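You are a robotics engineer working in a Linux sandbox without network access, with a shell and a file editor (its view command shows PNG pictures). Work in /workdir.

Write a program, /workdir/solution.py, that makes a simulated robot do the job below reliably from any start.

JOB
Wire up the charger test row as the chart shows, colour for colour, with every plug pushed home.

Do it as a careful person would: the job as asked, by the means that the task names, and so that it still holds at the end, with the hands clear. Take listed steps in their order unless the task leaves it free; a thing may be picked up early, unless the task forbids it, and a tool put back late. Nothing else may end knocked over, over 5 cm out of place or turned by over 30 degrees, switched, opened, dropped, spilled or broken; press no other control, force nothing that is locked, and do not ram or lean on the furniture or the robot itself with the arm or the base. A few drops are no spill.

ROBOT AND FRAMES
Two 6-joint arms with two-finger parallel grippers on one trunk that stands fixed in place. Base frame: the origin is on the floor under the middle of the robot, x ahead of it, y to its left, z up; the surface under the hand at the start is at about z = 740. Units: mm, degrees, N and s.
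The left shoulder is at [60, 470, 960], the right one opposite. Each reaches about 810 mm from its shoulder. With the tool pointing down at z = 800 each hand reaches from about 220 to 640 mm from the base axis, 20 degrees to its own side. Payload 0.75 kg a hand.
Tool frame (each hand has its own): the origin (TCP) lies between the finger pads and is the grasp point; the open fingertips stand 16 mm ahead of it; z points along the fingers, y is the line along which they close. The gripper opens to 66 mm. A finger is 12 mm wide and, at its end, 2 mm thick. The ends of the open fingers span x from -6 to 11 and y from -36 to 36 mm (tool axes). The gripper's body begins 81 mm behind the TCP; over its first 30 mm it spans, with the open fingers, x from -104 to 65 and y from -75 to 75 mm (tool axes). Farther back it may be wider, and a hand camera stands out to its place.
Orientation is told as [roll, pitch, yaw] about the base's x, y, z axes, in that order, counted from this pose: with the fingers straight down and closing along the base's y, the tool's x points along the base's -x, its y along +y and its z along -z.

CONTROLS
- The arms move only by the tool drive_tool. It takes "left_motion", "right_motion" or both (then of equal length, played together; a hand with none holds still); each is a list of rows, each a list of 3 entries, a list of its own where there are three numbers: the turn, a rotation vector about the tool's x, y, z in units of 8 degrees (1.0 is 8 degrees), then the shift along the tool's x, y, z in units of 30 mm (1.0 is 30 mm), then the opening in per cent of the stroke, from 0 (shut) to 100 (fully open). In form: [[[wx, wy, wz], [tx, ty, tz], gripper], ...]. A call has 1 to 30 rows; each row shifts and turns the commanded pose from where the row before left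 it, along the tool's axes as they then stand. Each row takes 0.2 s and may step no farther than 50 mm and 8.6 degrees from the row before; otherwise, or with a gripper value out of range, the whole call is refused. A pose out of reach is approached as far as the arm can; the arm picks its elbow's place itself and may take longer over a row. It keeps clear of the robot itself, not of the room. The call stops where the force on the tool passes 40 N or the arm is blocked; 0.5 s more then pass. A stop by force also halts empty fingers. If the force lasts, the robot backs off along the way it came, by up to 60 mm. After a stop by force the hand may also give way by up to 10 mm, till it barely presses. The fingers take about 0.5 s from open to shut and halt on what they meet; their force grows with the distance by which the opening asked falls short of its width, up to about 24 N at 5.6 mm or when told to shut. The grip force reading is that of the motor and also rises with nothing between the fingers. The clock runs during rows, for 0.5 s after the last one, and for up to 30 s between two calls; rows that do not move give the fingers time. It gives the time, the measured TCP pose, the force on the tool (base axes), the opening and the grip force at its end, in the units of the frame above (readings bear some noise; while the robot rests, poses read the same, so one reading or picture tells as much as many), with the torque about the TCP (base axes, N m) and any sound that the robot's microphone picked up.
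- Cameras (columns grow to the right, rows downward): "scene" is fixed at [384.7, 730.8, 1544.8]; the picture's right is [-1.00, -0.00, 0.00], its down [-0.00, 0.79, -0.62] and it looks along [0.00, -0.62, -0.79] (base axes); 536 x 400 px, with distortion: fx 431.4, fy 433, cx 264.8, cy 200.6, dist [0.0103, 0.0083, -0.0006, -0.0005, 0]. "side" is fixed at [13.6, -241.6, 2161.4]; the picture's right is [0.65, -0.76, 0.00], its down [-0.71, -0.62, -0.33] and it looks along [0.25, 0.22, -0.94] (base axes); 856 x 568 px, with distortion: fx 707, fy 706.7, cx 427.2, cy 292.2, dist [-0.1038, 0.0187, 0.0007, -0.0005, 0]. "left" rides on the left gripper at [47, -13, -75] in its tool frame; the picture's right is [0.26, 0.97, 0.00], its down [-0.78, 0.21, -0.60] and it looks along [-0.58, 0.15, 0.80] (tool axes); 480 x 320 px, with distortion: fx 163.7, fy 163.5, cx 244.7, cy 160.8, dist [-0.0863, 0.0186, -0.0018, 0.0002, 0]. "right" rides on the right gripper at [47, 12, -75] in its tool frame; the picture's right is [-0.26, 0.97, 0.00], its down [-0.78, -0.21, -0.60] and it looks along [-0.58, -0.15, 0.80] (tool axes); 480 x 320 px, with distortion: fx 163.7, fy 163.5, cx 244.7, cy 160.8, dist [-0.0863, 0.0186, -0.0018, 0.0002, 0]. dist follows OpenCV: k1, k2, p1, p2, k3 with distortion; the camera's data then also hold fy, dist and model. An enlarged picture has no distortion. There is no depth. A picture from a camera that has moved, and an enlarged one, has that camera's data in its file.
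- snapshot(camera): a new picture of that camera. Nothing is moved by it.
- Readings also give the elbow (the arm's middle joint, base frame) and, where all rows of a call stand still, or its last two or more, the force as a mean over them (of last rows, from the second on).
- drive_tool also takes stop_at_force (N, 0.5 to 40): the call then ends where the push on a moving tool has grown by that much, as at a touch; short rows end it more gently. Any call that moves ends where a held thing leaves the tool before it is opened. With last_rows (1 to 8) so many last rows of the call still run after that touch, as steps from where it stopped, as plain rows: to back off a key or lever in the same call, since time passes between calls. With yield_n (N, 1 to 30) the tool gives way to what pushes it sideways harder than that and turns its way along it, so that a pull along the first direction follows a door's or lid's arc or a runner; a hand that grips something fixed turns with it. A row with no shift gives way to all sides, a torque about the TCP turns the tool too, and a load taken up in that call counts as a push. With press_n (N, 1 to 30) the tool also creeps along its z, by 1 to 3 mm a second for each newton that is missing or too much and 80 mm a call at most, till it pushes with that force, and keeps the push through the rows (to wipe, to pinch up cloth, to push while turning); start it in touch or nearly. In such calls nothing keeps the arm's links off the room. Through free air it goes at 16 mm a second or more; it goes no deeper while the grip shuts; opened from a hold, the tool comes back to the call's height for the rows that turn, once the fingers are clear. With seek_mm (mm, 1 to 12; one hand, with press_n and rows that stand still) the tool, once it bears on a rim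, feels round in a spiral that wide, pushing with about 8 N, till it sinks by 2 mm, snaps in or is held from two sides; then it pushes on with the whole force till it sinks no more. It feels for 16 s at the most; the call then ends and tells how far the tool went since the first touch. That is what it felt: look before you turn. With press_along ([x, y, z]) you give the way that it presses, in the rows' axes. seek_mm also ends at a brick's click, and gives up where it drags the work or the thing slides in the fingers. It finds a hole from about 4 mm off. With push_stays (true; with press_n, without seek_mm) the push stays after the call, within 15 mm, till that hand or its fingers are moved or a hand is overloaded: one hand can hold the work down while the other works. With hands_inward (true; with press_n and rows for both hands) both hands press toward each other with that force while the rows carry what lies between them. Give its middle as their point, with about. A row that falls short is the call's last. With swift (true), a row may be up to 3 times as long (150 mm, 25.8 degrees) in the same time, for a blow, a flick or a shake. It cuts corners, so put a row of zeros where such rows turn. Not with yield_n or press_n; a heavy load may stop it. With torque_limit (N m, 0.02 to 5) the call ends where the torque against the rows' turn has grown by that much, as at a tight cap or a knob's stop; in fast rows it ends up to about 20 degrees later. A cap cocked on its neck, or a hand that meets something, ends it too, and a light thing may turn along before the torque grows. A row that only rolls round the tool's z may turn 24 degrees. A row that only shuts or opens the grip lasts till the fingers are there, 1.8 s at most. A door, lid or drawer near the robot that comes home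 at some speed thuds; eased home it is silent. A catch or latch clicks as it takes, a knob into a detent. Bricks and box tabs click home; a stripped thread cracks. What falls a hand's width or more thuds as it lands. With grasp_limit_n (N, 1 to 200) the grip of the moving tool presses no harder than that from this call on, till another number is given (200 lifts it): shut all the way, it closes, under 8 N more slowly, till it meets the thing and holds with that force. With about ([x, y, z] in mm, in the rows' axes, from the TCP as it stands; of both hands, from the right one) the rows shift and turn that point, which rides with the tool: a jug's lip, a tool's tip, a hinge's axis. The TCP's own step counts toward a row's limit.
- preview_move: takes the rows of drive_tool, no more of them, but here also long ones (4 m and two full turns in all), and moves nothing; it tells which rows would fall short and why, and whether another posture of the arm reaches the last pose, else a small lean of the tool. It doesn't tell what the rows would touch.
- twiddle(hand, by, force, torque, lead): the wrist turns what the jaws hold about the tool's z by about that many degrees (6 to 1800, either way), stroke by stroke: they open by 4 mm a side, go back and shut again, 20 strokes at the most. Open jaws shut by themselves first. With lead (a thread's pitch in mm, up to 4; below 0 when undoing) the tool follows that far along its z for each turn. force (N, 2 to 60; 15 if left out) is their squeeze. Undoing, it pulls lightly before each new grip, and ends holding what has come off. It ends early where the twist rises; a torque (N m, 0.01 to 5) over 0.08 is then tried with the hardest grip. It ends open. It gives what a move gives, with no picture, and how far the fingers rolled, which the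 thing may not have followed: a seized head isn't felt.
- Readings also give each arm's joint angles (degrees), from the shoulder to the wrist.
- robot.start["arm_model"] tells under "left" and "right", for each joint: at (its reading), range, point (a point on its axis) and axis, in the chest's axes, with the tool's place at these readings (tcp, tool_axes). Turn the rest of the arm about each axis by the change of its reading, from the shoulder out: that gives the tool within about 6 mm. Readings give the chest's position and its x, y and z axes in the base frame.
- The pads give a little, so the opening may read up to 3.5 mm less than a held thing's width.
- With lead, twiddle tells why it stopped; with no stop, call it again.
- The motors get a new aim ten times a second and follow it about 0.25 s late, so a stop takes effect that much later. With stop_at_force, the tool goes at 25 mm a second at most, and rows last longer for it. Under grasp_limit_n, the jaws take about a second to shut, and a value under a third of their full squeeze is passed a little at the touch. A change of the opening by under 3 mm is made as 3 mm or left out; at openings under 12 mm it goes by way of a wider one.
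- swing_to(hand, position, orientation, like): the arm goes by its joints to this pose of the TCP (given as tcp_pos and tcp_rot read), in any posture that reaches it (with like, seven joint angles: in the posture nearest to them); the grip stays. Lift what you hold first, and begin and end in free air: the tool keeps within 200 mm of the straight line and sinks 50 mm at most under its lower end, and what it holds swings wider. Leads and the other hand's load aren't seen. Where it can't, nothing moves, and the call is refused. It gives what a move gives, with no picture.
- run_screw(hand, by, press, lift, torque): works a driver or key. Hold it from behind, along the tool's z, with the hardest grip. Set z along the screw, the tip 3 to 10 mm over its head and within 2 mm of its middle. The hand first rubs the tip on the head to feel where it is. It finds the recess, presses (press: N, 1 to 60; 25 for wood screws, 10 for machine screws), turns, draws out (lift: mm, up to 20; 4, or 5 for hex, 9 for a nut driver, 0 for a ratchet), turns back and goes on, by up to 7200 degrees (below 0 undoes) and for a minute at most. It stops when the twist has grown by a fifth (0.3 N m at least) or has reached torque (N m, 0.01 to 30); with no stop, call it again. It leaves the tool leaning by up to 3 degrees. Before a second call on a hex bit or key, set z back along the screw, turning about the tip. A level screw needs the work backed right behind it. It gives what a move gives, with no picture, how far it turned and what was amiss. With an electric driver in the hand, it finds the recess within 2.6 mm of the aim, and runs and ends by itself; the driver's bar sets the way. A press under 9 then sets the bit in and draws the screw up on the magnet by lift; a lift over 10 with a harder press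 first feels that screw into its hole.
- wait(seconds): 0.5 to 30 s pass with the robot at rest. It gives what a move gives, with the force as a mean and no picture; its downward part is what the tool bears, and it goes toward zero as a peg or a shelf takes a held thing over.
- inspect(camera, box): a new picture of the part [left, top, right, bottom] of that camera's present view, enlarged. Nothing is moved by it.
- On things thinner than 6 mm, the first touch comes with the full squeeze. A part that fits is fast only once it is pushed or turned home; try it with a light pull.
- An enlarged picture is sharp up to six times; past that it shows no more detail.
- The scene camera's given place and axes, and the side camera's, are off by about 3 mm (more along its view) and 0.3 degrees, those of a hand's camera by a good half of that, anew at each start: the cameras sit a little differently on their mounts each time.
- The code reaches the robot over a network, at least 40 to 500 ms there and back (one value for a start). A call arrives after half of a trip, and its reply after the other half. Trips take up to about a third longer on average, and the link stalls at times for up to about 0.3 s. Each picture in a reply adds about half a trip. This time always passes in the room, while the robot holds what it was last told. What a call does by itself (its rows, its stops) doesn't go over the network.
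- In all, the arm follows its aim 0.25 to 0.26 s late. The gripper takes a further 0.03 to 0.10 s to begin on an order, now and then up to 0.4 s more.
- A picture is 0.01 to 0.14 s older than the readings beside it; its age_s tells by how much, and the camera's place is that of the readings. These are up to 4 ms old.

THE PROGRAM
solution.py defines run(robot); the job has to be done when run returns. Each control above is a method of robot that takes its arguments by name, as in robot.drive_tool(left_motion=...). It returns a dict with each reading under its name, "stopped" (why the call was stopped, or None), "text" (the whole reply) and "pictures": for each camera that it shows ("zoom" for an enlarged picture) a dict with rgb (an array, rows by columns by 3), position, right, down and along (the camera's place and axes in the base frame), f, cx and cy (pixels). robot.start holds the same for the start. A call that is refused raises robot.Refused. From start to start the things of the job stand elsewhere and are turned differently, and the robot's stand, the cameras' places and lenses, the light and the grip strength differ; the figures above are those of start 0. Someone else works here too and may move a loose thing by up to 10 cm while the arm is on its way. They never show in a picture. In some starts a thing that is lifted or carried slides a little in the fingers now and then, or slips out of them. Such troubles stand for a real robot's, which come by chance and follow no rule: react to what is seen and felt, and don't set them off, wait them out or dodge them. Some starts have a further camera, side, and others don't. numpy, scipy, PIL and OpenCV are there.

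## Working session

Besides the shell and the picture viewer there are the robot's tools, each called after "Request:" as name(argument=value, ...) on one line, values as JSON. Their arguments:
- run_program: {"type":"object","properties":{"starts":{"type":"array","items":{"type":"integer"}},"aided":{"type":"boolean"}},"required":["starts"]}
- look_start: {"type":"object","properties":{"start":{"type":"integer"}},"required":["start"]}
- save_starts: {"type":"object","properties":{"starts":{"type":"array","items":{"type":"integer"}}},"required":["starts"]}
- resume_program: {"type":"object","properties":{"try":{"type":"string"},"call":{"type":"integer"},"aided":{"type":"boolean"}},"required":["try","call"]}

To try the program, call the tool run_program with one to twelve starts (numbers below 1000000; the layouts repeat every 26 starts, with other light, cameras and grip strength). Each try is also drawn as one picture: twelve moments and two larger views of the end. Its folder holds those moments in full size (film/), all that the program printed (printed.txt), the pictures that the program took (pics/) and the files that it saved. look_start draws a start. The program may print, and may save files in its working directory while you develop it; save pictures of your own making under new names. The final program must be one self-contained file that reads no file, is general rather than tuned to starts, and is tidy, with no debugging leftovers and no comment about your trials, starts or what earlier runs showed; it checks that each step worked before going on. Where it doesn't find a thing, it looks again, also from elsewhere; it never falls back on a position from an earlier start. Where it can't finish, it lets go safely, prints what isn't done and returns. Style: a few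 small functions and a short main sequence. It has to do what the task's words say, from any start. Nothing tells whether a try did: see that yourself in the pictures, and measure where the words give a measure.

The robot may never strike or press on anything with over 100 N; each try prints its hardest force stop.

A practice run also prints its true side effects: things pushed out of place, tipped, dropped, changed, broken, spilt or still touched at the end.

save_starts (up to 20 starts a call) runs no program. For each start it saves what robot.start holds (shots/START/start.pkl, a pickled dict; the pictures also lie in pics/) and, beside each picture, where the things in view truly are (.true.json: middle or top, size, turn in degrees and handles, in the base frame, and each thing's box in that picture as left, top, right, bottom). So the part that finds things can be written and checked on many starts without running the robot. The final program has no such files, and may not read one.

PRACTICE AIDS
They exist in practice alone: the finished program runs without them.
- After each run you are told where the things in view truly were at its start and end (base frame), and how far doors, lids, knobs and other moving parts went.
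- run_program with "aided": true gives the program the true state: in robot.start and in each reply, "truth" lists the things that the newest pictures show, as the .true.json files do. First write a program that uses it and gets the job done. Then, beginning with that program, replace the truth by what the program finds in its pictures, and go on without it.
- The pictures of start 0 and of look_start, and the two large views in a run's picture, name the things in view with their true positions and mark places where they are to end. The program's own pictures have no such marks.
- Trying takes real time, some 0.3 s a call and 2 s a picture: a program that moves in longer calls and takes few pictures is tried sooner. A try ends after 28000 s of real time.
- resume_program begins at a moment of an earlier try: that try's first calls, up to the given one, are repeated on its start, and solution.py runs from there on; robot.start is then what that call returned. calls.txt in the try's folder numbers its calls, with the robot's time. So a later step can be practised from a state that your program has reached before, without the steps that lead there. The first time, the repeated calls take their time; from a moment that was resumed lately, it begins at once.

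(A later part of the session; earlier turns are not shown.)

```bash
cd /workdir && sed -n 520,1020p src/job.py
```

```text
    if cell.hanging:
        return cell.hanging.pop()
    while True:
        colour = next_lead(cell)
        if colour is None:
            return None
        point = cell.bench.stalest() if len(cell.open_sockets(colour)) == 2 else None
        point = cell.bench.stalest(colour, reach=12) if point is None else point
        if point is None:
            cell.lead, cell.on_top = colour, cell.on_top and colour == cell.lead
            return next_job(cell, colour)
        attempt(cell, overlook, point, 1.7)


def sight_plug(view, colour, guesses, reach, least=10):
    """A loose plug's pose as its outline in a view gives it, or None if the fit has not the least merit asked."""
    guesses = [(inverse(view.pose) @ plug, handicap) for plug, handicap in guesses]
    fit = fit_plug(view, colour, guesses, spread([reach, reach, 2], np.array([2.2, 1.8, 2.2]) * reach), reach)
    seen = view.pose @ fit.pose
    log('  sight', colour, pp(seen), fit.found, round(fit.share, 2), 'merit', round(fit.merit, 1), 'under', round(underside(seen, colour), 1))  #D
    show(view, 'sight_' + colour, plug=(colour, fit.pose))  #D
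    if fit.merit < least or fit.share < 0.45 + least / 100:
        return None
    sight = view.pose[:3, 3] - seen[:3, 3]
    seen = pose(sight / sight[2] * max(0, -underside(seen, colour))) @ seen
    return rolled(unrolled(seen), wrapped(roll_of(seen), period(colour)))


def look_closely(cell, way, target):
    """A picture of a place from where the hand will come down on it."""
    arm = cell.use(way.arm)
    arm.grip = WEDGE
    arm.travel(arm.shifted(arm.posture(target @ inverse(way.held)), 75 * Z))
    view = arm.look(target[:3, 3], 2.2, balance=True)
    cell.note(view)
    rec_view(arm, view, ('close', target))  #D
    return view


def examine(cell, job):
    """Look again at a plug that is on the map. Gives its pose, taken as level, or None if there is none."""
    colour, plug, way = job.colour, job.plug, plan(cell, job)
    view = look_closely(cell, way, plug) if way.kind else overlook(cell, plug[:3, 3], 3.0)
    eye = view.pose[:3, 3]
    near = [other for other in cell.bench.plugs(colour) if distance(other[:3, 3], plug[:3, 3]) < 25]
    plug = near[0] if near else plug
    reverse = [(T @ pose(axes=euler(0, 0, 180)), handicap + 1) for T, handicap in resting_poses(plug, colour, eye)]
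    seen = sight_plug(view, colour, [*resting_poses(plug, colour, eye), *reverse[::5]], 4)
    if seen is None:
        cell.bench.mistaken += [(colour, other[:3, 3]) for other in near[:1]]
        return None
    return pose(seen[:3, 3], euler(roll_of(seen), 0, heading(seen)))


def sight_held(arm, colour, held, slack):
    """A picture of the plug in the fingers, and its pose there: None if it is not as it should be."""
    view = arm.look((arm.tool @ held)[:3, 3] + 8 * X, 4)
    rec_view(arm, view, ('held', colour, held, slack))  #D
    guesses = []
    for T, pitch in product(pinched(held, colour, arm.opening)[:2], (0, -9, 9, -18, 18)):
        guess = pose(T[:3, 3], euler(0, pitch, 0) @ T[:3, :3])
        guesses.append((inverse(arm.camera) @ guess, abs(pitch) / 8 + misfit(guess, colour, arm.opening)))
    fit = fit_plug(view, colour, guesses, spread([slack, 1.5, slack], [2 * slack, 2 * slack, 1]), slack)
    log('  held', colour, pp(arm.camera @ fit.pose), fit.found, round(fit.share, 2), 'merit', round(fit.merit, 1), 'open', arm.opening, 'moved', between(held, arm.camera @ fit.pose) * [1, 1, 1, 57, 57, 57])  #D
    view.plug = (colour, fit.pose)  #D
    return view, arm.camera @ fit.pose if fit.found >= 8 and fit.share > 0.45 else None


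def sight_seated(view, colour, socket):
    """The pose of the plug in a socket, or None if there is none."""
    rolls = (0,) if colour in USB else (0, -30, 30)
    guesses = [(inverse(view.pose) @ pose(-out * X) @ seated(socket, roll), 0) for out, roll in product((0, 5), rolls)]
    fit = fit_plug(view, colour, guesses, spread([3, 2, 0.8], [8, 2, 4]), 3, ['grey'] * (colour == 'black'))
    log('CHECK', colour, socket, fit.found, round(fit.share, 2), (view.pose @ fit.pose)[:3, 3] - seated(socket)[:3, 3], rpyof(view.pose @ fit.pose))  #D
    return view.pose @ fit.pose if fit.found > 15 and fit.share > 0.45 else None


def is_home(cell, socket, plug):
    return plug is not None and plug[0, 3] > -BODY - (1.2 if cell.reseats[socket] < 2 else 2.0)


def check_plug(cell, view, colour, socket):
    """See that a plug is home, with a closer look if in doubt, and else take it off the list of those that are."""
    if is_home(cell, socket, sight_seated(view, colour, socket)):
        return
    plug = sight_seated(overlook(cell, socket - 14 * X, 4, height=170), colour, socket)
    if not is_home(cell, socket, plug):
        log('LOST', colour, socket, plug is not None and round(plug[0, 3] + BODY, 1))  #D
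        cell.wired.remove(socket)
        cell.bench.disturb(colour, np.array(socket))
        if plug is not None and cell.tries[socket] < MOST_TRIES:
            cell.hanging.append(Job(colour, socket, rolled(unrolled(plug), wrapped(roll_of(plug), 90)), None))


def check_row(cell):
    """Look at every plug that was pushed in, box by box."""
    for middle in sorted((*STATIONS, SUPPLY, METER), reverse=cell.active.side == 'left'):
        ends = [(colour, end) for colour in LEADS for end in set(CHART[colour]) & cell.wired if abs(end[1] - middle) < 70]
        if ends:
            view = overlook(cell, np.mean([end for _, end in ends], axis=0) - 22 * X, 2.2, height=200)
            rec_view(cell.active, view, ('check', ends))  #D
            for colour, socket in ends:
                check_plug(cell, view, colour, socket)
    return True


# ---------------------------------------------------------------- handling

def lower(glide, give=1.2):
    """Bring a gliding hand down onto its target or onto what is in the way. Gives how far above the target it ends."""
    free = None
    for _ in range(10):
        error = glide.error
        if error[2] < give and np.hypot(*error[:2]) < 2.5:
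            break
        glide.step(-error * [1, 1, min(1, max(3, 0.55 * error[2]) / max(error[2], 1e-6))], gain=0.5)
        log('    l', glide.error, glide.push, glide.arm.force)  #D
        if free is None or glide.error[2] < error[2] - 1.5:
            free = glide.lead, glide.push[2]
        elif glide.push[2] < free[1] - 3.5 or np.linalg.norm(glide.arm.force) > 27:
            glide.lead = free[0]
            glide.step(np.zeros(3))
            break
    log('  lowered', glide.error, glide.push)  #D
    return glide.error[2]


def dive(way, plug, opening):
    """Go to just over a plug with the jaws nearly shut, so that they part the cords that hang there, and open them."""
    way.arm.grip = WEDGE
    Glide(way.arm, 10 * Z, plug @ inverse(way.held), 24 * rolled(plug, twist(way.held))[:3, 2])
    way.arm.set_grip(opening)


def lift(arm, held, colour, neighbours=()):
    """Lift a gripped plug. Gives its pose in the tool's frame, and whether that is sure.
    If one of its neighbours comes up with it, it is put back."""
    start = arm.tool
    arm.shift(25 * Z, 50 * Z - 20 * (start @ held)[:3, 0])
    if arm.opening < 7:
        raise Setback('the fingers are empty')
    view, seen = sight_held(arm, colour, held, 2.5)
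    show(view, 'lifted_' + colour, plug=view.plug)  #D
    sighted = inverse(arm.camera) @ (held if seen is None else seen)
    if any(rides_on(view, sighted, colour, other) for other in neighbours):
        lower(Glide(arm, held[:3, 3], start, 14 * Z), give=2)
        raise Setback('another lead has come up with the plug')
    if seen is None or misfit(seen, colour, arm.opening) > 1.8:
        return pinched(held, colour, arm.opening)[0], False
    arm.calibration.centre(arm, sighted[:3, 3])
    return upright(arm.camera @ sighted, colour), True


def grasp(cell, way, colour, plug):
    """Come down around a plug, as a last look shows it, and grip it. Gives the glide and the hold."""
    arm, opening = cell.use(way.arm), jaws(colour, way.held)
    dive(way, unrolled(plug), opening)
    view = arm.look(plug[:3, 3], 3.5)
    seen = sight_plug(view, colour, [(plug, -2), *resting_poses(plug, colour, view.pose[:3, 3])], 3, least=3)
    if seen is None or abs(wrapped(roll_of(seen) - roll_of(plug), period(colour))) > 30:
        raise Setback('the plug is not as it was')
    pitch = -np.degrees(np.arcsin(seen[2, 0]))
    goals = [pose(seen[:3, 3], euler(0, share * pitch, heading(seen))) @ inverse(way.held) for share in (1, 0.5, 0)]
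    goal = next((T for T in goals if cell.effort(arm, T, opening, margin=2) < 3.5), goals[-1])
    glide = Glide(arm, 10 * Z, goal, 15 * Z)
    if lower(glide) > 6:
        raise Setback('something is under the fingers')
    arm.set_grip(0)
    return glide, inverse(arm.tool) @ seen


def pick(cell, job, way):
    """Take a plug up from the bench or out of a socket. Gives its pose in the tool's frame, and whether that is sure."""
    colour, socket, plug, _ = job
    neighbours = cell.bench.neighbours(colour, plug) if may_tug(cell, job) else ()
    cell.fumbles[socket] += 1
    cell.visited[colour].append(plug[:3, 3])
    _, held = grasp(cell, way, colour, plug)
    cell.bench.disturb(colour, plug[:3, 3])
    if is_in_socket(plug):
        way.arm.shift(-22 * X, pace=5)
    held, sure = lift(way.arm, held, colour, neighbours)
    cell.fumbles[socket] = 0
    return held, sure


def is_askew(held, wanted):
    step = between(wanted, held)
    return abs(twist(held)) > 7 or abs(np.degrees(step[4])) > 12 or tilt_of(held) > 43 or step[2] < -2.8


def settle(arm, held, wanted, colour, spot):
    """Press a plug that is askew in the fingers flat on the bench under a light grip, and take it firmly again."""
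    log('  settle', pp(spot), 'twist', twist(held), 'step', between(wanted, held) * [1, 1, 1, 57, 57, 57])  #D
    goal = spot @ inverse(wanted)
    glide = Glide(arm, 10 * Z, raised(goal, max(0, -underside(goal @ held, colour))), 12 * Z)
    lower(glide)
    arm.set_grip(0, force=4)
    try:
        for force in (4, 7, 10, 13):
            glide.press(-force * Z)
            if apply(arm.tool, 10 * Z)[2] < apply(goal, 10 * Z)[2]:
                break
    finally:
        arm.set_grip(0)
    tool = arm.tool
    return lift(arm, inverse(tool) @ lying(*(tool @ held)[:2, 3], heading(spot)), colour)


def let_go(arm, opening):
    """Take the strain off the hand, open it and lift it away."""
    arm.relax()
    arm.set_grip(min(66, opening))
    back = -20 * arm.tool[:3, 2]
    arm.shift(back, back + 45 * Z)


def lay_down(cell, job, arm, held):
    goal = staging_pose(cell, job._replace(plug=rolled(unrolled(arm.tool @ held), roll_of(job.plug))), arm, held)
    log('  lay down', pp(goal @ held), 'twist', twist(held))  #D
    lower(Glide(arm, held[:3, 3], goal, 14 * Z), give=1.5)
    let_go(arm, jaws(job.colour, held))
    view = arm.look((goal @ held)[:3, 3], 1.6, balance=True)
    cell.note(view)
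    show(view, 'laid_' + job.colour)  #D


def hoist(cell, job, arm, held):
    """Lift a lead by its held plug till it hangs free of all others, and lay it straight on top of them."""
    colour, plugs = job.colour, cell.bench.plugs(job.colour)
    end = plugs[0][:3, 3] if plugs else cell.bench.lost_end(colour, job.plug[:3, 3])
    cell.bench.cells[cell.bench.own(colour)] = BARE
    for arc in (peeling(arm, held, colour, end), paying_out(arm, held, colour, job.hoist.spot)):
        arm.move(*(arm.posture(T) for cost, T in arc if cost < np.inf), pace=25)
        log('  hoisted', pp(arm.tool @ held), arm.force); film(cell)  #D
    cell.on_top = True


def turn_over(cell, job, way):
    """Take a plug that lies on its side by the neck and lay it flat."""
    cell.fumbles[job.socket] += 1
    _, held = grasp(cell, way, job.colour, job.plug)
    cell.bench.disturb(job.colour, job.plug[:3, 3])
    log('  opening', way.arm.opening); show(way.arm.look(job.plug[:3, 3], 3), 'pinch')  #D
    if not 0.3 < way.arm.opening < 8:
        raise Setback('the fingers have not got the neck')
    way.arm.shift(30 * Z)
    cell.fumbles[job.socket] = 0
    lay_down(cell, job, way.arm, upright(held, job.colour))


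def tug(cell, job, end, point):
    """Draw a lead's end to an open place by its cord, taking that near a point. False if no piece of it is free."""
    colour = job.colour
    cell.tugs[job.socket] += 1
    known = cell.bench.own(colour)
    way, piece = tugging_way(cell, colour, point, known)
    if way.kind:
        look_closely(cell, way, piece)
        way, piece = tugging_way(cell, colour, piece[:3, 3], known)
    if not way.kind:
        log('  no tug')  #D
        return False
    arm, shift = cell.use(way.arm), tug_shift(cell, job, way, piece, end)
    log('  tug', colour, pp(piece), way.arm.side, way.cost, 'by', shift); showmap(cell)  #D
    cell.visited[colour].append(piece[:3, 3])
    arm.grip = PINCH
    lower(Glide(arm, 10 * Z, raised(piece, -2.5) @ inverse(way.held), 24 * Z), give=0)
    arm.set_grip(0)
    log('  opening', arm.opening); show(arm.look(piece[:3, 3], 3), 'pinch')  #D
    cell.bench.disturb(colour, end)
    if not 0.3 < arm.opening < 4.5:
        raise Setback('the fingers have not got one cord')
    arm.shift(20 * Z, shift + 20 * Z, shift + 10 * Z)
    let_go(arm, PINCH)
    cell.fumbles[job.socket] = 0
    overlook(cell, np.r_[trailed(piece[:3, 3], piece[None, :3, 3] + shift, end)[0, :2], 0], 1.7)
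    return True


def feed(glide, roll, advance, gain=0.4):
    """One step toward the socket, on a ramp from below that keeps the socket in the camera's sight."""
    error = glide.error
    error = error + euler(roll, 0, 0) @ Z * np.interp(error[0] + advance, (-16, -5), (5, 0))
    glide.step(np.r_[advance, -error[1:]], gain)
    log('    g', glide.error, glide.push, glide.arm.force)  #D


def line_up(arm, held, colour, socket, roll, offset):
    """Bring the tip up to the socket, going by a picture of both. Gives the glide and the hold."""
    goal, lean = pose(socket + offset - TIP * X, euler(roll, 0, 0)), roll + twist(held)
    glide = Glide(arm, apply(held, TIP * X), goal @ inverse(held), euler(lean, 0, 0) @ [-28, 0, -5])
    for _ in range(12):
        feed(glide, lean, 3, gain=0.7)
        if glide.error[0] > -17:
            break
    view, seen = sight_held(arm, colour, held, 1.5)
    if seen is None or not 10 < tilt_of(seen) < 48:
        show(view, 'badheld_' + colour, plug=view.plug)  #D
        raise Setback('the plug has shifted in the fingers')
    view.hide(apply(inverse(arm.camera) @ seen, corners(-half_size(colour), half_size(colour))), 2)
    outline = partial(row_outline, around=socket, radius=9)
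    fit = fit_edges(view, outline, view.pose, spread(1.2, 0.05), (15, 10, 6, 3, 3), 0.2)
    shift = (fit.pose @ inverse(view.pose)) if fit.found >= 7 else np.eye(4)
    log('  socket', fit.found, round(fit.share, 2), apply(shift, socket) - socket)  #D
    view.pose = fit.pose; show(view, 'socket_' + colour, row=True, plug=view.plug)  #D
    glide.point, glide.target = apply(seen, TIP * X), apply(inverse(shift), socket + offset)
    return glide, seen


def enter(glide, lean):
    """Centre the tip before the socket and feed it in until it meets resistance. True if that is inside."""
    for step in range(22):
        depth, off = glide.error[0], np.linalg.norm(glide.error[1:])
        if depth > -3.2 and off < 0.3 + 0.04 * step:
            break
        feed(glide, lean, np.interp(depth, (-7, -4, -2, 0), (2.2, 1.2, 0, -1)))
    free = glide.lead
    for _ in range(7):
        feed(glide, lean, 1.5)
        if glide.error[0] > 2.5:
            break
    glide.lead = free
    if glide.error[0] > -3:
        glide.press(6 * X)
    log('  entered', glide.error)  #D
    return glide.error[0] > 2.5


def press_home(glide):
    """Push straight on, ever harder, till the plug is heard to snap in. Shoulder and elbow take turns at the end.
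    False if the tip turns out to be caught on the socket's rim."""
    snaps = glide.arm.sounds.count('snap')
    for force, resting in zip((12, 16, 20, 23, 25, 27, 29, 31, 33, 35), (None,) * 4 + (1, 2) * 3):
        if glide.arm.sounds.count('snap') > snaps or glide.error[0] > 18:
            break
        if glide.error[0] < (2 if force < 20 else 4.3):
            return False
        with suppress(Setback):
            glide.press(force * X, resting)
    return True


def reseat(cell, job, way):
    """Grip a plug that has come part way out of its socket and push it in again."""
    glide, held = grasp(cell, way, job.colour, job.plug)
    glide.point, glide.target, glide.lead = apply(held, TIP * X), np.array(job.socket), np.zeros(3)
    press_home(glide)
    log('RESEATED', job.colour, job.socket)  #D
    let_go(way.arm, jaws(job.colour) - 2)


def insert(cell, job, arm, held):
    """Carry a held plug to its socket and push it home. Gives its last pose in the fingers."""
    colour, socket, _, _ = job
    cost, roll = best_roll(cell, arm, held, colour, socket)
    log('  insert cost', cost, 'roll', roll)  #D
    if cost == np.inf:
        raise Setback('no way to the socket with this hold')
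    arm.travel(arm.above(arm.posture(pose(socket - (TIP + 28) * X, euler(roll, 0, 0)) @ inverse(held))), pace=25)
    fit = cell.calibration.update(arm, arm.look())
    log('  cal', fit and (fit.found, round(fit.share, 2)), arm.joints)  #D
    snaps, offsets, pushes = cell.heard('snap'), [0 * Z, Z, -Z, Y, -Y], 0
    for _ in range(6):
        glide, seen = line_up(arm, held, colour, socket, roll, offsets[0])
        askew, held = np.degrees(np.linalg.norm(between(held, seen)[3:])), seen
        if askew < 5:
            offsets = offsets[1:] + offsets[:1]
            with suppress(Setback):
                if enter(glide, roll + twist(held)):
                    pushes += press_home(glide)
        if cell.heard('snap') > snaps:
            cell.wired.add(socket)
            log('HOME', colour, socket)  #D
            return held
        arm.relax()
        arm.shift(-(12 + max(0, glide.error[0])) * X, pace=4)
        if pushes == 2:
            break
    cell.tries[socket, arm] += 1
    log('  FAILED')  #D
    return held


def carry(cell, job, way):
    """Take a plug to its socket if the way and the grasp allow it, else lay it down where it is handier."""
    arm, colour, plug = way.arm, job.colour, job.plug
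    held, sure = pick(cell, job, way)
    try:
        if way.kind == 'insert' and abs(twist(held)) < 50 and (not sure or is_askew(held, hold(way.tilt))):
            spot = lying(min(plug[0, 3], -45), plug[1, 3], heading(plug))
            held, sure = settle(arm, held, hold(way.tilt), colour, spot)
        if job.hoist:
            hoist(cell, job, arm, held)
        if way.kind == 'insert' and sure:
            held = insert(cell, job, arm, held)
    except Setback:
        log('  SETBACK', sys.exc_info()[1])  #D
        if arm.opening < 7:
            raise
    if job.socket in cell.wired:
        let_go(arm, jaws(colour) - 2)
    else:
        lay_down(cell, job, arm, held)


def prepare_spot(cell, job, way):
    """Look afresh at where the plug is likely to be laid down."""
    held = upright(rolled(way.held, roll_of(job.plug)), job.colour)
    for _ in range(3):
        spot = (staging_pose(cell, job, way.arm, held) @ held)[:3, 3] * [1, 1, 0]
        if cell.bench.stale[cell.bench.within(spot, 35)].mean() < 0.2:
            break
        overlook(cell, spot, 1.7)


def look_for(cell, job):
    """Search for a plug that is not on the map, and draw its lead out if it doesn't show."""
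    survey(cell, job.colour)
    if not cell.bench.plugs(job.colour):
        cell.tries[job.socket] += 1
        end = cell.bench.lost_end(job.colour, np.mean(CHART[job.colour], axis=0))
        if not tug(cell, job, end, end):
            cell.bench.disturb(job.colour, end)


def work_on(cell, job):
    """Bring a plug one step nearer to being home in its socket."""
    colour, socket, plug, _ = job
    log('JOB', colour, socket, plug is not None and pp(plug), job.hoist and ('HOIST', job.hoist.arm.side, pp(job.hoist.spot)), 'try', cell.tries[socket], 't', max(a.reply['time'] for a in cell.arms), 'call', REC['n'])  #D
    if plug is None:
        return look_for(cell, job)
    plug = plug if is_in_socket(plug) else examine(cell, job)
    if plug is None:
        return
    job = job._replace(plug=plug)
    way = plan(cell, job)
    log('  plan', way.kind, way.arm and way.arm.side, round(way.cost, 2), way.kind and (way.tilt, round(twist(way.held))), 'lies', rpyof(job.plug)[0], 'clutter', round(100 * cell.bench.clutter(colour, job.plug)), round(100 * cell.bench.cover(colour, job.plug)))  #D
    cell.tries[socket] += 1
    if is_in_socket(plug):
        cell.reseats[socket] += 1
        if cell.reseats[socket] % 3 or not way.kind:
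            cell.wired.add(socket)
            return way.kind and reseat(cell, job, way)
    elif not way.kind or may_tug(cell, job) and is_buried(cell, job):
        if tug(cell, job, plug[:3, 3], apply(plug, -55 * X)) or not way.kind:
            return
    if way.kind != 'insert' and not job.hoist:
        prepare_spot(cell, job, way)
    (turn_over if way.kind == 'turn' else carry)(cell, job, way)


def attempt(cell, step, *arguments):
    """Do a step. If it goes wrong, free the hand and give None."""
    try:
        return step(cell, *arguments)
    except Setback:
        log('  SETBACK outer', sys.exc_info()[1])  #D
        for _ in range(2 * bool(cell.active)):
            with suppress(Setback):
                return let_go(cell.active, cell.active.opening + 10)


def wire_up(cell):
    """Work until a last look finds nothing left to do. The row is also checked whenever a plug is heard to pop out."""
    checked, pops = False, 0
    for _ in range(300):
        job = fresh_job(cell) if cell.heard('pop') == pops else None
        if job:
            checked = False
            attempt(cell, work_on, job)
        elif checked and cell.heard('pop') == pops:
            break
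        else:
            pops = cell.heard('pop')
            checked = attempt(cell, check_row)
        rec_save()  #D
        if time.time() - T0 > 2000: break  #D


def finish(cell):
    for arm in cell.arms:
        cell.active = arm
        attempt(cell, Cell.park, arm)
    for colour in LEADS:
        if cell.open_sockets(colour):
            print(f'Not done: {len(cell.open_sockets(colour))} plug(s) of the {colour} lead are not home.')


def run(robot):
    record(robot)  #D
    cell = Cell(robot, locate_row(robot))
    attempt(cell, calibrate)
    survey(cell)
    showmap(cell)  #D
    wire_up(cell)
    finish(cell)
    log('END', len(cell.wired), {c: cell.open_sockets(c) for c in LEADS if cell.open_sockets(c)}, 'real', time.time() - T0)  #D
    final_pictures(robot, cell); rec_save()  #D
```

```bash
cd /workdir && cat src/arm.py
```

```text
# ---------------------------------------------------------------- the robot

class Calibration:
    """A Kalman filter over the row's place and, for each arm, its joint offsets and camera mount."""

    def __init__(self, row):
        arm = np.r_[0.6, 0.6, 0.8, 2.0, 1.5, 2.0, [1.7] * 3, np.radians([0.2] * 3)]
        self.x = np.r_[row[:3, 3], heading(row), np.zeros(24)]
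        self.P = np.diag(np.r_[9, 9, 2, 0.8, arm, arm] ** 2)

    @staticmethod
    def split(x, side):
        own = x[4:16] if side == 'left' else x[16:]
        return pose(x[:3], euler(0, 0, x[3])), own[:6], own[6:]

    def camera(self, arm, view, x):
        row, offsets, mount = self.split(x, arm.side)
        error = arm.chain.forward(arm.joints + offsets) @ inverse(arm.chain.forward(arm.joints))
        return inverse(row) @ moved(error @ view.told, mount)

    def update(self, arm, view, span=0.0):
        """Fit the row in a view of this arm's camera, and learn from the fit if it is sound."""
        guess = view.pose
        A = np.transpose([between(guess, self.camera(arm, view, self.x + 0.001 * e)) / 0.001 for e in np.eye(28)])
        S = A @ self.P @ A.T + spread(0.5, 0.15)
        reach = max(3.0, view.f / 60)
        fit = fit_edges(view, row_outline, guess, S, np.r_[reach, np.geomspace(reach, 2, 5)], 0.6,
                        start=swing_search(view, guess, span) if span else None)
        step = between(guess, fit.pose)
        weight = np.linalg.inv(S)
        if fit.found < 20 or fit.share < 0.4 or step @ weight @ step > 30:
            return None
        gain = self.P @ A.T @ weight
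        self.x = self.x + gain @ step
        self.P = self.P - gain @ (S - fit.covariance) @ gain.T + 1e-4 * np.diag(np.diag(self.P))
        view.pose = fit.pose
        return fit

    def centre(self, arm, point):
        """Learn that a point given in the camera's axes lies midway between the fingers."""
        def aside(x):
            return apply(moved(arm.mount, self.split(x, arm.side)[2]), point)[1]

        A = np.array([(aside(self.x + 0.001 * e) - aside(self.x)) / 0.001 for e in np.eye(28)])
        gain = self.P @ A / (A @ self.P @ A + 0.4)
        self.x, self.P = self.x - gain * aside(self.x), self.P - np.outer(gain, A @ self.P)


class Setback(Exception):
    """A step that did not work. The hand lets go and the step is planned anew."""


class Arm:
    """One arm with its camera. Poses are true ones in the row's frame unless they are called read."""
    PLAY = np.array([0.15, 0.85, 0.5, 0.25, 0.25, 0.2])       # half the friction dead band of each joint
    STIFFNESS = np.array([3.4, 3.8, 5.0, 2.0, 2.0, 2.0])      # N m a degree
    SAFE = 112.0                                              # a height of the TCP that clears everything

    def __init__(self, robot, side, calibration):
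        self.robot, self.side, self.calibration = robot, side, calibration
        self.chain = Chain(robot.start, side)
        self.sounds = ''
        self.note(robot.start)
        self.aim, self.grip = self.read, 66.0
        self.lens = robot.start['pictures'][side]
        view = View(self.lens)
        self.gains = view.gains
        self.mount = inverse(self.chain.forward(self.chain.start)) @ view.told

    def note(self, reply):
        self.reply = reply
        self.read = pose(reply[self.side + '_tcp_pos'], euler(*reply[self.side + '_tcp_rot']) @ FINGERS_DOWN)
        self.joints = np.array(reply[self.side + '_joint angles'])[Chain.JOINTS]
        self.opening = reply[self.side + '_opening']
        self.force = np.array(reply[self.side + '_ft_force'])
        self.listen(reply)

    def listen(self, reply):
        self.sounds += reply.get('heard') or ''
        if reply.get('heard'): log('  HEARD', reply['heard'], self.side, reply.get('time'))  #D

    @property
    def errors(self):
        return self.calibration.split(self.calibration.x, self.side)

    @property
    def tool(self):
        row, offsets, _ = self.errors
        error = self.chain.forward(self.joints + offsets) @ inverse(self.chain.forward(self.joints))
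        return inverse(row) @ error @ self.read

    @property
    def camera(self):
        """The camera's pose in the tool's frame."""
        return moved(self.mount, self.errors[2])

    def solve(self, T):
        """The joint readings for a pose, or None where it is beyond the arm or near a singularity."""
        row, offsets, _ = self.errors
        q = self.chain.solve(row @ T)
        return q - offsets if q is not None and self.chain.allows(q - offsets) else None

    def strain(self, T):
        """0 for an easy posture, more toward the limits."""
        q = self.solve(T)
        if q is None:
            return np.inf
        limits = np.maximum(0, np.maximum(self.chain.limits[:, 0] - q, q - self.chain.limits[:, 1]) + 14).sum() / 8
        return limits + max(0, 55 - q[2], q[2] - 135) / 14 + max(0, 25 - q[4]) / 8

    def winds(self, A, B):
        """Whether the hand would go the long way round between two poses, winding up a cord that it holds."""
        start, end = self.solve(A), self.solve(B)
        return start is not None and end is not None and abs(self.chain.swing(start, end)) > 0.95 * np.pi

    def drive(self, reads, pace=45.0, **options):
        """Play read poses in rows of at most pace mm. Raises a Setback if something stops the hand."""
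        rows, aims = [], [self.aim]
        for T in reads:
            start, whole = aims[-1], between(aims[-1], T)
            count = int(max(np.linalg.norm(whole[:3]) / pace, np.degrees(np.linalg.norm(whole[3:])) / 8.4)) + 1
            aims += [moved(start, whole * (i + 1) / count) for i in range(count)]
        for a, b in zip(aims, aims[1:]):
            step = between(a, b)
            rows.append([(np.degrees(step[3:]) / 8).tolist(), (step[:3] / 30).tolist(), self.grip / 0.66])
        for i in range(0, len(rows), 30):
            self.note(self.robot.drive_tool(**{self.side + '_motion': rows[i:i + 30]}, **options))
            if self.reply['stopped']:
                self.aim = self.read
                log('STOP', self.side, self.reply['stopped'], self.tool[:3, 3])  #D
                raise Setback(self.reply['stopped'])
            if 'reach' in self.reply['text']: log('SHORT', [l[l.index('reach') - 80:][:200] for l in self.reply['text'].split('\n') if 'reach' in l])  #D
        self.aim = aims[-1]
        rec_drive(self)  #D
        if np.linalg.norm(self.force) > 36.5:
            self.ease()

    def ease(self):
        """Back off a little from the force limit, at which the robot drops its aim without a word."""
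        self.drive([moved(self.aim, 0.12 * between(self.aim, self.read))])
        log('  EASED', self.force)  #D
        if np.linalg.norm(self.force) < 17:
            self.aim = self.read

    def relax(self):
        self.drive([self.read], pace=10)

    def move(self, *postures, pace=40.0):
        """Go through joint angles on straight lines, as far as the arm's reach allows that."""
        qs = [self.chain.solve(self.aim)]
        for q in postures:
            qs += self.chain.line(qs[-1], q, pace)
        self.drive([self.chain.forward(q) for q in qs[1:] + qs[-1:]])
        read = self.chain.solve(self.read)
        self.aim = self.chain.forward(read + np.clip(qs[-1] - read, -1.3 * self.PLAY, 1.3 * self.PLAY))
        if distance(self.read[:3, 3], self.chain.forward(qs[-1])[:3, 3]) > 30:
            raise Setback('the hand is held back')

    def shifted(self, q, shift):
        """The posture that shifts the tool from another: without a turn where the arm can do that."""
        shift = self.errors[0][:3, :3] @ shift
        straight = self.chain.solve(pose(shift) @ self.chain.forward(q))
        sound = straight is not None and self.chain.allows(straight) and abs(straight - q).max() < 45
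        return straight if sound else self.chain.shifted(q, shift)

    def shift(self, *shifts, pace=15.0):
        """Go through shifts that all count from where the tool is."""
        self.move(*(self.shifted(self.chain.solve(self.read), shift) for shift in shifts), pace=pace)

    def posture(self, T):
        q = self.solve(T)
        if q is None:
            raise Setback('out of reach')
        return q

    def above(self, q):
        return self.shifted(q, max(0, self.SAFE + BENCH_HEIGHT - self.chain.forward(q)[2, 3]) * Z)

    def travel(self, q, pace=40.0):
        """Go to a posture, over the top unless it is close by."""
        goal = self.chain.forward(q)
        if distance(self.read[:2, 3], goal[:2, 3]) < 25 and np.linalg.norm(between(self.read, goal)[3:]) < 0.5:
            self.move(q, pace=pace / 2)
        else:
            self.move(self.above(self.chain.solve(self.read)), self.above(q), q, pace=pace)

    def set_grip(self, opening, force=200):
        self.grip = float(opening)
        self.drive([self.aim] * 4, grasp_limit_n=force)

    def look(self, point=None, zoom=1.0, balance=False):
        """A picture, enlarged around a point of the row's frame, with the fingers masked."""
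        size = np.array(self.lens['rgb'].shape[1::-1])
        middle = size / 2
        if point is not None:
            local = apply(inverse(self.tool @ self.camera), point)
            ray = local[:2] / max(local[2], 1)
            k1, k2 = self.lens['dist'][:2]
            r2 = min(ray @ ray, 4)
            middle = self.lens['f'] * ray * (1 + k1 * r2 + k2 * r2 ** 2) + [self.lens['cx'], self.lens['cy']]
        half = size / zoom / 2
        middle = np.clip(middle, half, size - half)
        box = [int(round(v)) for v in np.r_[middle - half, middle + half]]
        reply = self.robot.inspect(camera=self.side, box=box)
        self.listen(reply)
        view = View(reply['pictures']['zoom'], self.gains, balance)
        self.gains = view.gains
        view.pose = self.calibration.camera(self, view, self.calibration.x)
        for part in fingers(self.opening):
            view.hide(apply(inverse(self.camera), part), view.f / 160)
        return view


class Glide:
    """Fine moves of a point of the tool. The wrist rests, while each of the three big joints
    is aimed past its friction, whose share is learnt from step to step."""

    def __init__(self, arm, point, goal, offset):
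        """Start with the point at an offset from where the goal pose has it."""
        self.arm, self.point = arm, point
        self.lead, self.way = np.zeros(3), np.zeros(3)
        self.target, self.joints = apply(goal, point), arm.posture(goal)
        arm.travel(arm.chain.shifted(self.joints, arm.errors[0][:3, :3] @ offset, point), pace=30)

    @property
    def error(self):
        return apply(self.arm.tool, self.point) - self.target

    @property
    def slopes(self):
        return self.arm.errors[0][:3, :3].T @ self.arm.chain.slopes(self.arm.joints, self.point)

    @property
    def push(self):
        """How far the aim leads the point beyond what friction needs, in mm."""
        return self.slopes[:, :3] @ self.lead

    def reading(self):
        return (self.arm.chain.solve(self.arm.read)[:3] + self.arm.joints[:3]) / 2

    def aim_at(self, goal, pace, bend=0.0):
        aim = np.r_[goal + self.lead + self.way * Arm.PLAY[:3], self.joints[3:]] + bend
        self.arm.drive([self.arm.chain.forward(aim)], pace)

    def step(self, shift, gain=0.4):
        wanted = np.linalg.solve(self.slopes[:, :3], shift)
        self.way = np.where(abs(wanted) > 0.03, np.sign(wanted), self.way)
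        goal = self.reading() + wanted
        self.aim_at(goal, max(1.5, np.linalg.norm(shift) / 2))
        self.lead = np.clip(self.lead + gain * (goal - self.reading()), -4, 4)

    def press(self, force, resting=None):
        """Bend every joint so far that the point, which must bear on something, pushes with a force in N.
        A resting joint leaves part of its load to its friction, which keeps the force reading low."""
        self.way = np.sign(np.linalg.solve(self.slopes[:, :3], force)) * np.where(np.arange(3) == resting, -0.4, 1)
        self.aim_at(self.reading(), 10, np.degrees(force @ self.slopes) / 1000 / Arm.STIFFNESS)
        log('    p', force, self.error, self.arm.force, self.arm.opening)  #D
```

```bash
cd /workdir && cat src/geo.py src/model.py
```

```text
from collections import Counter, namedtuple
from contextlib import suppress
from functools import lru_cache, partial
from itertools import combinations, product
from operator import itemgetter

import cv2
import numpy as np
from scipy.spatial import cKDTree
from scipy.spatial.transform import Rotation

X, Y, Z = np.eye(3)
FINGERS_DOWN = np.diag([-1.0, 1.0, -1.0])
first = itemgetter(0)


# ---------------------------------------------------------------- geometry

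def unit(v):
    return v / (np.linalg.norm(v, axis=-1, keepdims=True) + 1e-12)


def turn(vector):
    return cv2.Rodrigues(np.array(vector, float))[0]


def euler(roll, pitch, yaw):
    roll, pitch, yaw = np.radians([roll, pitch, yaw])
    return turn(yaw * Z) @ turn(pitch * Y) @ turn(roll * X)


def pose(position=(0, 0, 0), axes=np.eye(3)):
    T = np.eye(4)
    T[:3, :3], T[:3, 3] = axes, position
    return T


def inverse(T):
    return pose(-T[:3, :3].T @ T[:3, 3], T[:3, :3].T)


def apply(T, points):
    return np.asarray(points, float) @ T[:3, :3].T + T[:3, 3]


def moved(T, step):
    """T after a shift (mm) and a turn (rad) in its own axes."""
    return T @ pose(step[:3], turn(step[3:]))


def between(A, B):
    """The step that moves A onto B."""
    D = inverse(A) @ B
    return np.r_[D[:3, 3], Rotation.from_matrix(D[:3, :3]).as_rotvec()]


def raised(T, height):
    return pose(height * Z) @ T


def lying(x, y, yaw, z=6.0):
    return pose([x, y, z], euler(0, 0, yaw))


def rolled(T, degrees):
    return T @ pose(axes=euler(degrees, 0, 0))


def heading(T):
    return np.degrees(np.arctan2(T[1, 0], T[0, 0]))


def roll_of(T):
    return np.degrees(np.arctan2(T[2, 1], T[2, 2]))


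def distance(a, b):
    return np.linalg.norm(np.subtract(a, b))


def wrapped(degrees, period=360):
    return (degrees + period / 2) % period - period / 2


def spread(shift, degrees):
    """Covariance of a step from its standard deviations."""
    return np.diag(np.r_[shift * np.ones(3), np.radians(degrees) * np.ones(3)] ** 2)


def corners(low, high):
    return np.array(list(product(*zip(low, high))), float)


def crosses(origins, directions, low, high):
    """Which rays pass through a box."""
    t = np.stack([low - origins, high - origins]) / np.where(abs(directions) < 1e-9, 1e-9, directions)
    enter, leave = t.min(0).max(-1), t.max(0).min(-1)
    return (enter < leave) & (leave > 0)


def gap_to(points, low, high):
    """How far the nearest of the points is outside a box."""
    return np.maximum(low - points, points - high).max(1).min(initial=np.inf)


class Chain:
    """Kinematics of one arm, with angles in degrees."""
    JOINTS = [0, 1, 3, 4, 5, 6]

    def __init__(self, start, side):
        model = start['arm_model'][side]
        chest = np.array(start['chest position'], float)
        self.limits = np.array(model['range'])[self.JOINTS]
        self.points = np.array(model['point'])[self.JOINTS] + chest
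        self.axes = unit(np.array(model['axis'])[self.JOINTS])
        self.tool = pose(model['tcp'] + chest, Rotation.from_matrix(np.transpose(model['tool_axes'])).as_matrix())
        self.start = np.array(model['at'])[self.JOINTS]
        links = self.links(-self.start)
        self.points = np.array([apply(L, p) for L, p in zip(links, self.points)])
        self.axes = np.round([L[:3, :3] @ a for L, a in zip(links, self.axes)])
        self.tool = links[-1] @ self.tool
        self.signs = self.axes.sum(1)

    def links(self, q):
        T, out = np.eye(4), []
        for axis, point, angle in zip(self.axes, self.points, np.radians(q)):
            R = turn(axis * angle)
            T = T @ pose(point - R @ point, R)
            out.append(T)
        return out

    def forward(self, q):
        return self.links(q)[-1] @ self.tool

    def slopes(self, q, point):
        """How a point of the tool moves with each joint, in mm a degree."""
        places = np.array([apply(self.forward(q + 0.01 * e), point) for e in np.eye(7, 6, -1)])
        return (places[1:] - places[0]).T / 0.01

    def shifted(self, q, shift, point=(0, 0, 0)):
        """Joint angles that shift a point of the tool while the wrist rests."""
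        goal, q = apply(self.forward(q), point) + shift, q.copy()
        for _ in range(4):
            q[:3] += np.clip(np.linalg.solve(self.slopes(q, point)[:, :3], goal - apply(self.forward(q), point)), -12, 12)
            q[2] = max(q[2], 18)
        return q

    def solve(self, T):
        """Elbow-up joint angles for a tool pose, or None if the arm is too short."""
        shoulder, elbow, wrist = self.points[[1, 2, 4]]
        hand = T @ inverse(self.tool)
        d = apply(hand, wrist) - shoulder
        upper, fore = elbow - shoulder, wrist - elbow
        a, b, c = (np.linalg.norm(v) for v in (upper, fore, d))
        if not abs(a - b) + 1 < c < a + b:
            return None
        lean = np.arctan2(np.hypot(d[0], d[1]), d[2]) - np.arccos((a * a + c * c - b * b) / (2 * a * c))
        bend = np.pi - np.arccos((a * a + b * b - c * c) / (2 * a * b))
        q1, q2 = np.arctan2(d[1], d[0]), lean - np.arctan2(upper[0], upper[2])
        q3 = lean + bend - np.arctan2(fore[0], fore[2]) - q2
        W = (turn(q1 * Z) @ turn((q2 + q3) * Y)).T @ hand[:3, :3]
        return np.degrees([q1, q2, q3, np.arctan2(W[1, 2], W[0, 2]), np.arccos(np.clip(W[2, 2], -1, 1)),
                           np.arctan2(W[2, 1], -W[2, 0])]) * self.signs

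    def allows(self, q):
        inside = np.all(q > self.limits[:, 0] + 1.5) and np.all(q < self.limits[:, 1] - 1.5)
        return inside and 22 < q[2] < 153 and q[4] > 10 and abs(q[3]) < 130

    def swing(self, start, end):
        """How far the joints turn the tool about the vertical between two postures, in radians."""
        poses = (self.forward(q) for q in np.linspace(start, end, 4))
        return np.diff(np.unwrap([np.arctan2(T[1, 1], T[0, 1]) for T in poses])).sum()

    def line(self, start, end, pace):
        """Joint angles along a straight line that turns the tool about the vertical the way the joints can."""
        A, B, swing = self.forward(start), self.forward(end), self.swing(start, end)
        rest = between(A, pose(axes=turn(-swing * Z)) @ B)[3:]
        angle = np.degrees(np.hypot(swing, np.linalg.norm(rest)))
        count = int(max(distance(A[:3, 3], B[:3, 3]) / pace, angle / 7)) + 1
        qs = [start]
        for t in np.arange(1, count + 1) / count:
            axes = turn(t * swing * Z) @ A[:3, :3] @ turn(t * rest)
            q = end if t == 1 else self.solve(pose(A[:3, 3] + t * (B[:3, 3] - A[:3, 3]), axes))
            if q is not None and self.allows(q):
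                qs += list(np.linspace(qs[-1], q, int(abs(q - qs[-1]).max() / 14) + 2)[1:])
        return qs[1:]


# ---------------------------------------------------------------- the things of the job
# Everything is placed in the row's frame: the origin is on the bench under the middle
# of the front faces, x runs into the boxes, y to the left and z up.

PITCH = 159.5
STATIONS = (2 * PITCH, 0.0, -2 * PITCH)
SUPPLY, METER = PITCH, -PITCH
STATION_SIZE = (70.6, 53.2, 80.1)       # depth, half width, height
CASE_SIZE = (86.0, 90.3, 78.1)
BOXES = [(np.array([0, y - w, 0]), np.array([d, y + w, h]))
         for ys, (d, w, h) in ((STATIONS, STATION_SIZE), ((SUPPLY, METER), CASE_SIZE)) for y in ys]
BENCH_HEIGHT = 740.0
STAND = (np.array([-400.0, -900, 800]), np.array([181.0, 900, 832]))      # the robot's own slab, base frame


def station_dc(number):
    return 0.0, STATIONS[number - 1] + 27, 29.9


def station_usb(number):
    return 0.0, STATIONS[number - 1] - 27, 68.0


def case_socket(middle, place):
    return 0.0, middle + 100 - 40 * place, 33.9


CHART = {
    'red': (station_dc(1), case_socket(SUPPLY, 1)),
    'yellow': (case_socket(SUPPLY, 2), station_dc(2)),
    'green': (case_socket(SUPPLY, 3), station_dc(3)),
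    'black': (case_socket(SUPPLY, 4), case_socket(METER, 1)),
    'blue': (station_usb(1), case_socket(METER, 2)),
    'white': (station_usb(2), case_socket(METER, 3)),
    'orange': (case_socket(METER, 4), station_usb(3)),
}
USB = ('blue', 'white', 'orange')
LONG = ('green', 'blue')

# A plug's frame: the origin in the middle of its body, x toward the tip.
BODY = 13.0                             # half length of the body
TIP, NECK = 23.0, -21.5                 # where it ends, and where it can be held behind the body
CORD = 2.2                              # a cord's radius


def half_size(colour):
    return np.array([BODY, 9.0 if colour in USB else 6.0, 6.0])


def period(colour):
    """The roll after which a plug looks the same."""
    return 180 if colour in USB else 90


def lead_length(colour):
    return distance(*CHART[colour]) + 195


def seated(socket, roll=0.0):
    """The pose of a plug that is home."""
    return pose(socket - BODY * X, euler(roll, 0, 0))


TONES = {name: np.array(rgb, float) for name, rgb in {
    'wood': (190, 165, 120), 'shade': (112, 96, 68), 'grain': (165, 125, 95), 'hole': (60, 50, 40),
    'grey': (125, 135, 150), 'cream': (200, 195, 180),
    'red': (190, 66, 60), 'yellow': (216, 188, 52), 'green': (62, 142, 78), 'black': (48, 47, 46),
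    'blue': (58, 98, 178), 'white': (215, 215, 213), 'orange': (228, 124, 55)}.items()}
LEADS = list(CHART)

# The hand in tool axes, as convex parts. A finger's y counts outward from its pad.
FINGER = [np.array([(s * x, y, z) for s in (1, -1) for x, y, z in part], float) for part in (
    [(6.2, 0.8, 16.3), (6.2, 2.8, 16.3), (6, 2.5, -48), (12.5, 22, -14), (12, 20, -48)],
    [(12.5, 10, -20), (12.5, 20, -14), (12.5, 29, -15), (12.5, 36, -21), (12.5, 37, -32), (12.5, 5, -48)],
    [(12, 5, -40), (12, 36, -34), (14, 6, -68), (14, 40, -68)])]
HOUSING = [corners(low, high) for low, high in (
    ((-28, -75, -111), (28, 75, -81)), ((-104, -30, -130), (65, 30, -81)), ((20, -30, -90), (60, 30, -68)))]


def fingers(opening):
    return [(part + opening / 2 * Y) * [1, s, 1] for part in FINGER for s in (1, -1)]


@lru_cache
def hand_points(opening):
    return np.array([a + t * (b - a) for part in fingers(opening) + HOUSING
                     for a, b in combinations(part, 2) for t in np.linspace(0, 1, 5)])


def row_edges():
    """Points on the row's sharp edges. Each has a tangent, a direction across it, the normal
    of its face, the step in log colour across it, a side that must be unseen, and a weight."""
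    edges, none = [], np.zeros(3)

    def step(a, b):
        return np.log(TONES[b] / TONES[a])

    def line(a, b, across, normal, change, gap, unseen=none, weight=1.0):
        a, b = np.array(a, float), np.array(b, float)
        count = max(2, int(np.linalg.norm(b - a) / gap))
        for t in (np.arange(count) + 0.5) / count:
            edges.append((a + t * (b - a), unit(b - a), across, normal, change, unseen, weight))

    def ring(middle, radius, change, count):
        for angle in np.arange(count) * 2 * np.pi / count:
            out = np.cos(angle) * Y + np.sin(angle) * Z
            edges.append((middle + radius * out, np.cross(X, out), out, -X, change, none, 1.0))

    def slot(middle, change):
        for s in (1, -1):
            line(middle + 2.9 * s * Z - 6 * Y, middle + 2.9 * s * Z + 6 * Y, s * Z, -X, change, 2.5)
            line(middle + 6.7 * s * Y - 2 * Z, middle + 6.7 * s * Y + 2 * Z, s * Y, -X, change, 1.3)

    depth, half, top = STATION_SIZE
    for number, y in enumerate(STATIONS, 1):
        for z, below, above in ((19.5, 'wood', 'black'), (42.8, 'black', 'grain'), (57.7, 'grain', 'white')):
            line([0, y - half + 3, z], [0, y + half - 3, z], Z, -X, step(below, above), 6)
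            for s in (1, -1):
                line([3, y + s * half, z], [depth - 3, y + s * half, z], Z, s * Y, step(below, above), 8)
        ring(station_dc(number), 7.15, step('white', 'black'), 16)
        ring(station_dc(number), 4.95, step('black', 'white'), 12)
        slot(station_usb(number), step('hole', 'white'))
        rim = step('white', 'wood')
        for s in (1, -1):
            side = y + s * (half - 0.3)
            line([0.6, side, 22], [0.6, side, 41], s * Y, -X, step('black', 'wood'), 4, s * Y, 0.3)
            line([4, side, top - 0.5], [depth - 4, side, top - 0.5], s * Y, Z, rim, 8, s * Y, 0.3)
        line([depth - 0.5, y - half + 4, top - 0.5], [depth - 0.5, y + half - 4, top - 0.5], X, Z, rim, 8, X, 0.3)
    depth, half, top = CASE_SIZE
    for y, tone in ((SUPPLY, 'grey'), (METER, 'cream')):
        for place in (1, 2, 3, 4):
            if y == SUPPLY or place == 1:
                ring(case_socket(y, place), 3.3, step('hole', tone), 16)
            else:
                slot(case_socket(y, place), step('hole', tone))
        hue = step('wood', tone) - step('wood', tone).mean()
        line([0, y - half + 5, 2.3], [0, y + half - 5, 2.3], Z, -X, hue, 6, weight=0.4)
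        for s in (1, -1):
            side = y + s * (half - 0.5)
            line([1, side, 7], [1, side, top - 5], s * Y, -X, -hue, 8, s * Y, 0.2)
    return [np.array(column, float) for column in zip(*edges)]


ROW_EDGES = row_edges()


def row_outline(eye, around=(0, 0, 0), radius=np.inf):
    points, tangents, across, normals, steps, unseen, weights = ROW_EDGES
    sight = unit(eye - points)
    seen = ((sight * normals).sum(1) > 0.15) & ((sight * unseen).sum(1) <= 0)
    seen &= np.linalg.norm(points - around, axis=1) < radius
    for low, high in BOXES:
        seen &= ~crosses(points + 2 * normals, sight, low, high)
    return points[seen], tangents[seen], across[seen], weights[seen], steps[seen]


def plug_outline(eye, colour, rounding=2.0):
    """Points on the silhouette of a plug's rounded body and strain relief."""
    half = half_size(colour)
    core, axes, found = half - rounding, np.eye(3), []
    for k in range(3):
        i, j = (k + 1) % 3, (k + 2) % 3
        for a, b in product((1, -1), repeat=2):
            middle = a * core[i] * axes[i] + b * core[j] * axes[j]
            out = unit(np.cross(axes[k], eye - middle))
            out *= np.sign(a * out[i] + b * out[j])
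            if min(a * out[i], b * out[j]) >= 0:
                found += [(middle + t * axes[k] + rounding * out, axes[k], out)
                          for t in np.linspace(-core[k], core[k], 10 if k == 0 else 8)]
    body = len(found)
    for s, x in product((1, -1), np.linspace(-22, -14.5, 5)):
        out = s * unit(np.cross(X, eye))
        found.append((x * X + (3.9 + 0.1 * (x + BODY)) * out, unit(X + 0.1 * out), out))
    points, tangents, across = (np.array(column) for column in zip(*found))
    sight = unit(eye - points)
    relief = np.arange(len(points)) >= body
    behind = crosses(points - 60 * sight, sight, -half - 0.5, half + 0.5)
    under = crosses(points - 60 * sight, sight, np.array([-30, -3.6, -3.6]), np.array([-BODY - 1, 3.6, 3.6]))
    keep = np.where(relief, ~behind, ~under)
    return points[keep], tangents[keep], across[keep], np.where(relief, 0.5, 1.0)[keep], None
```

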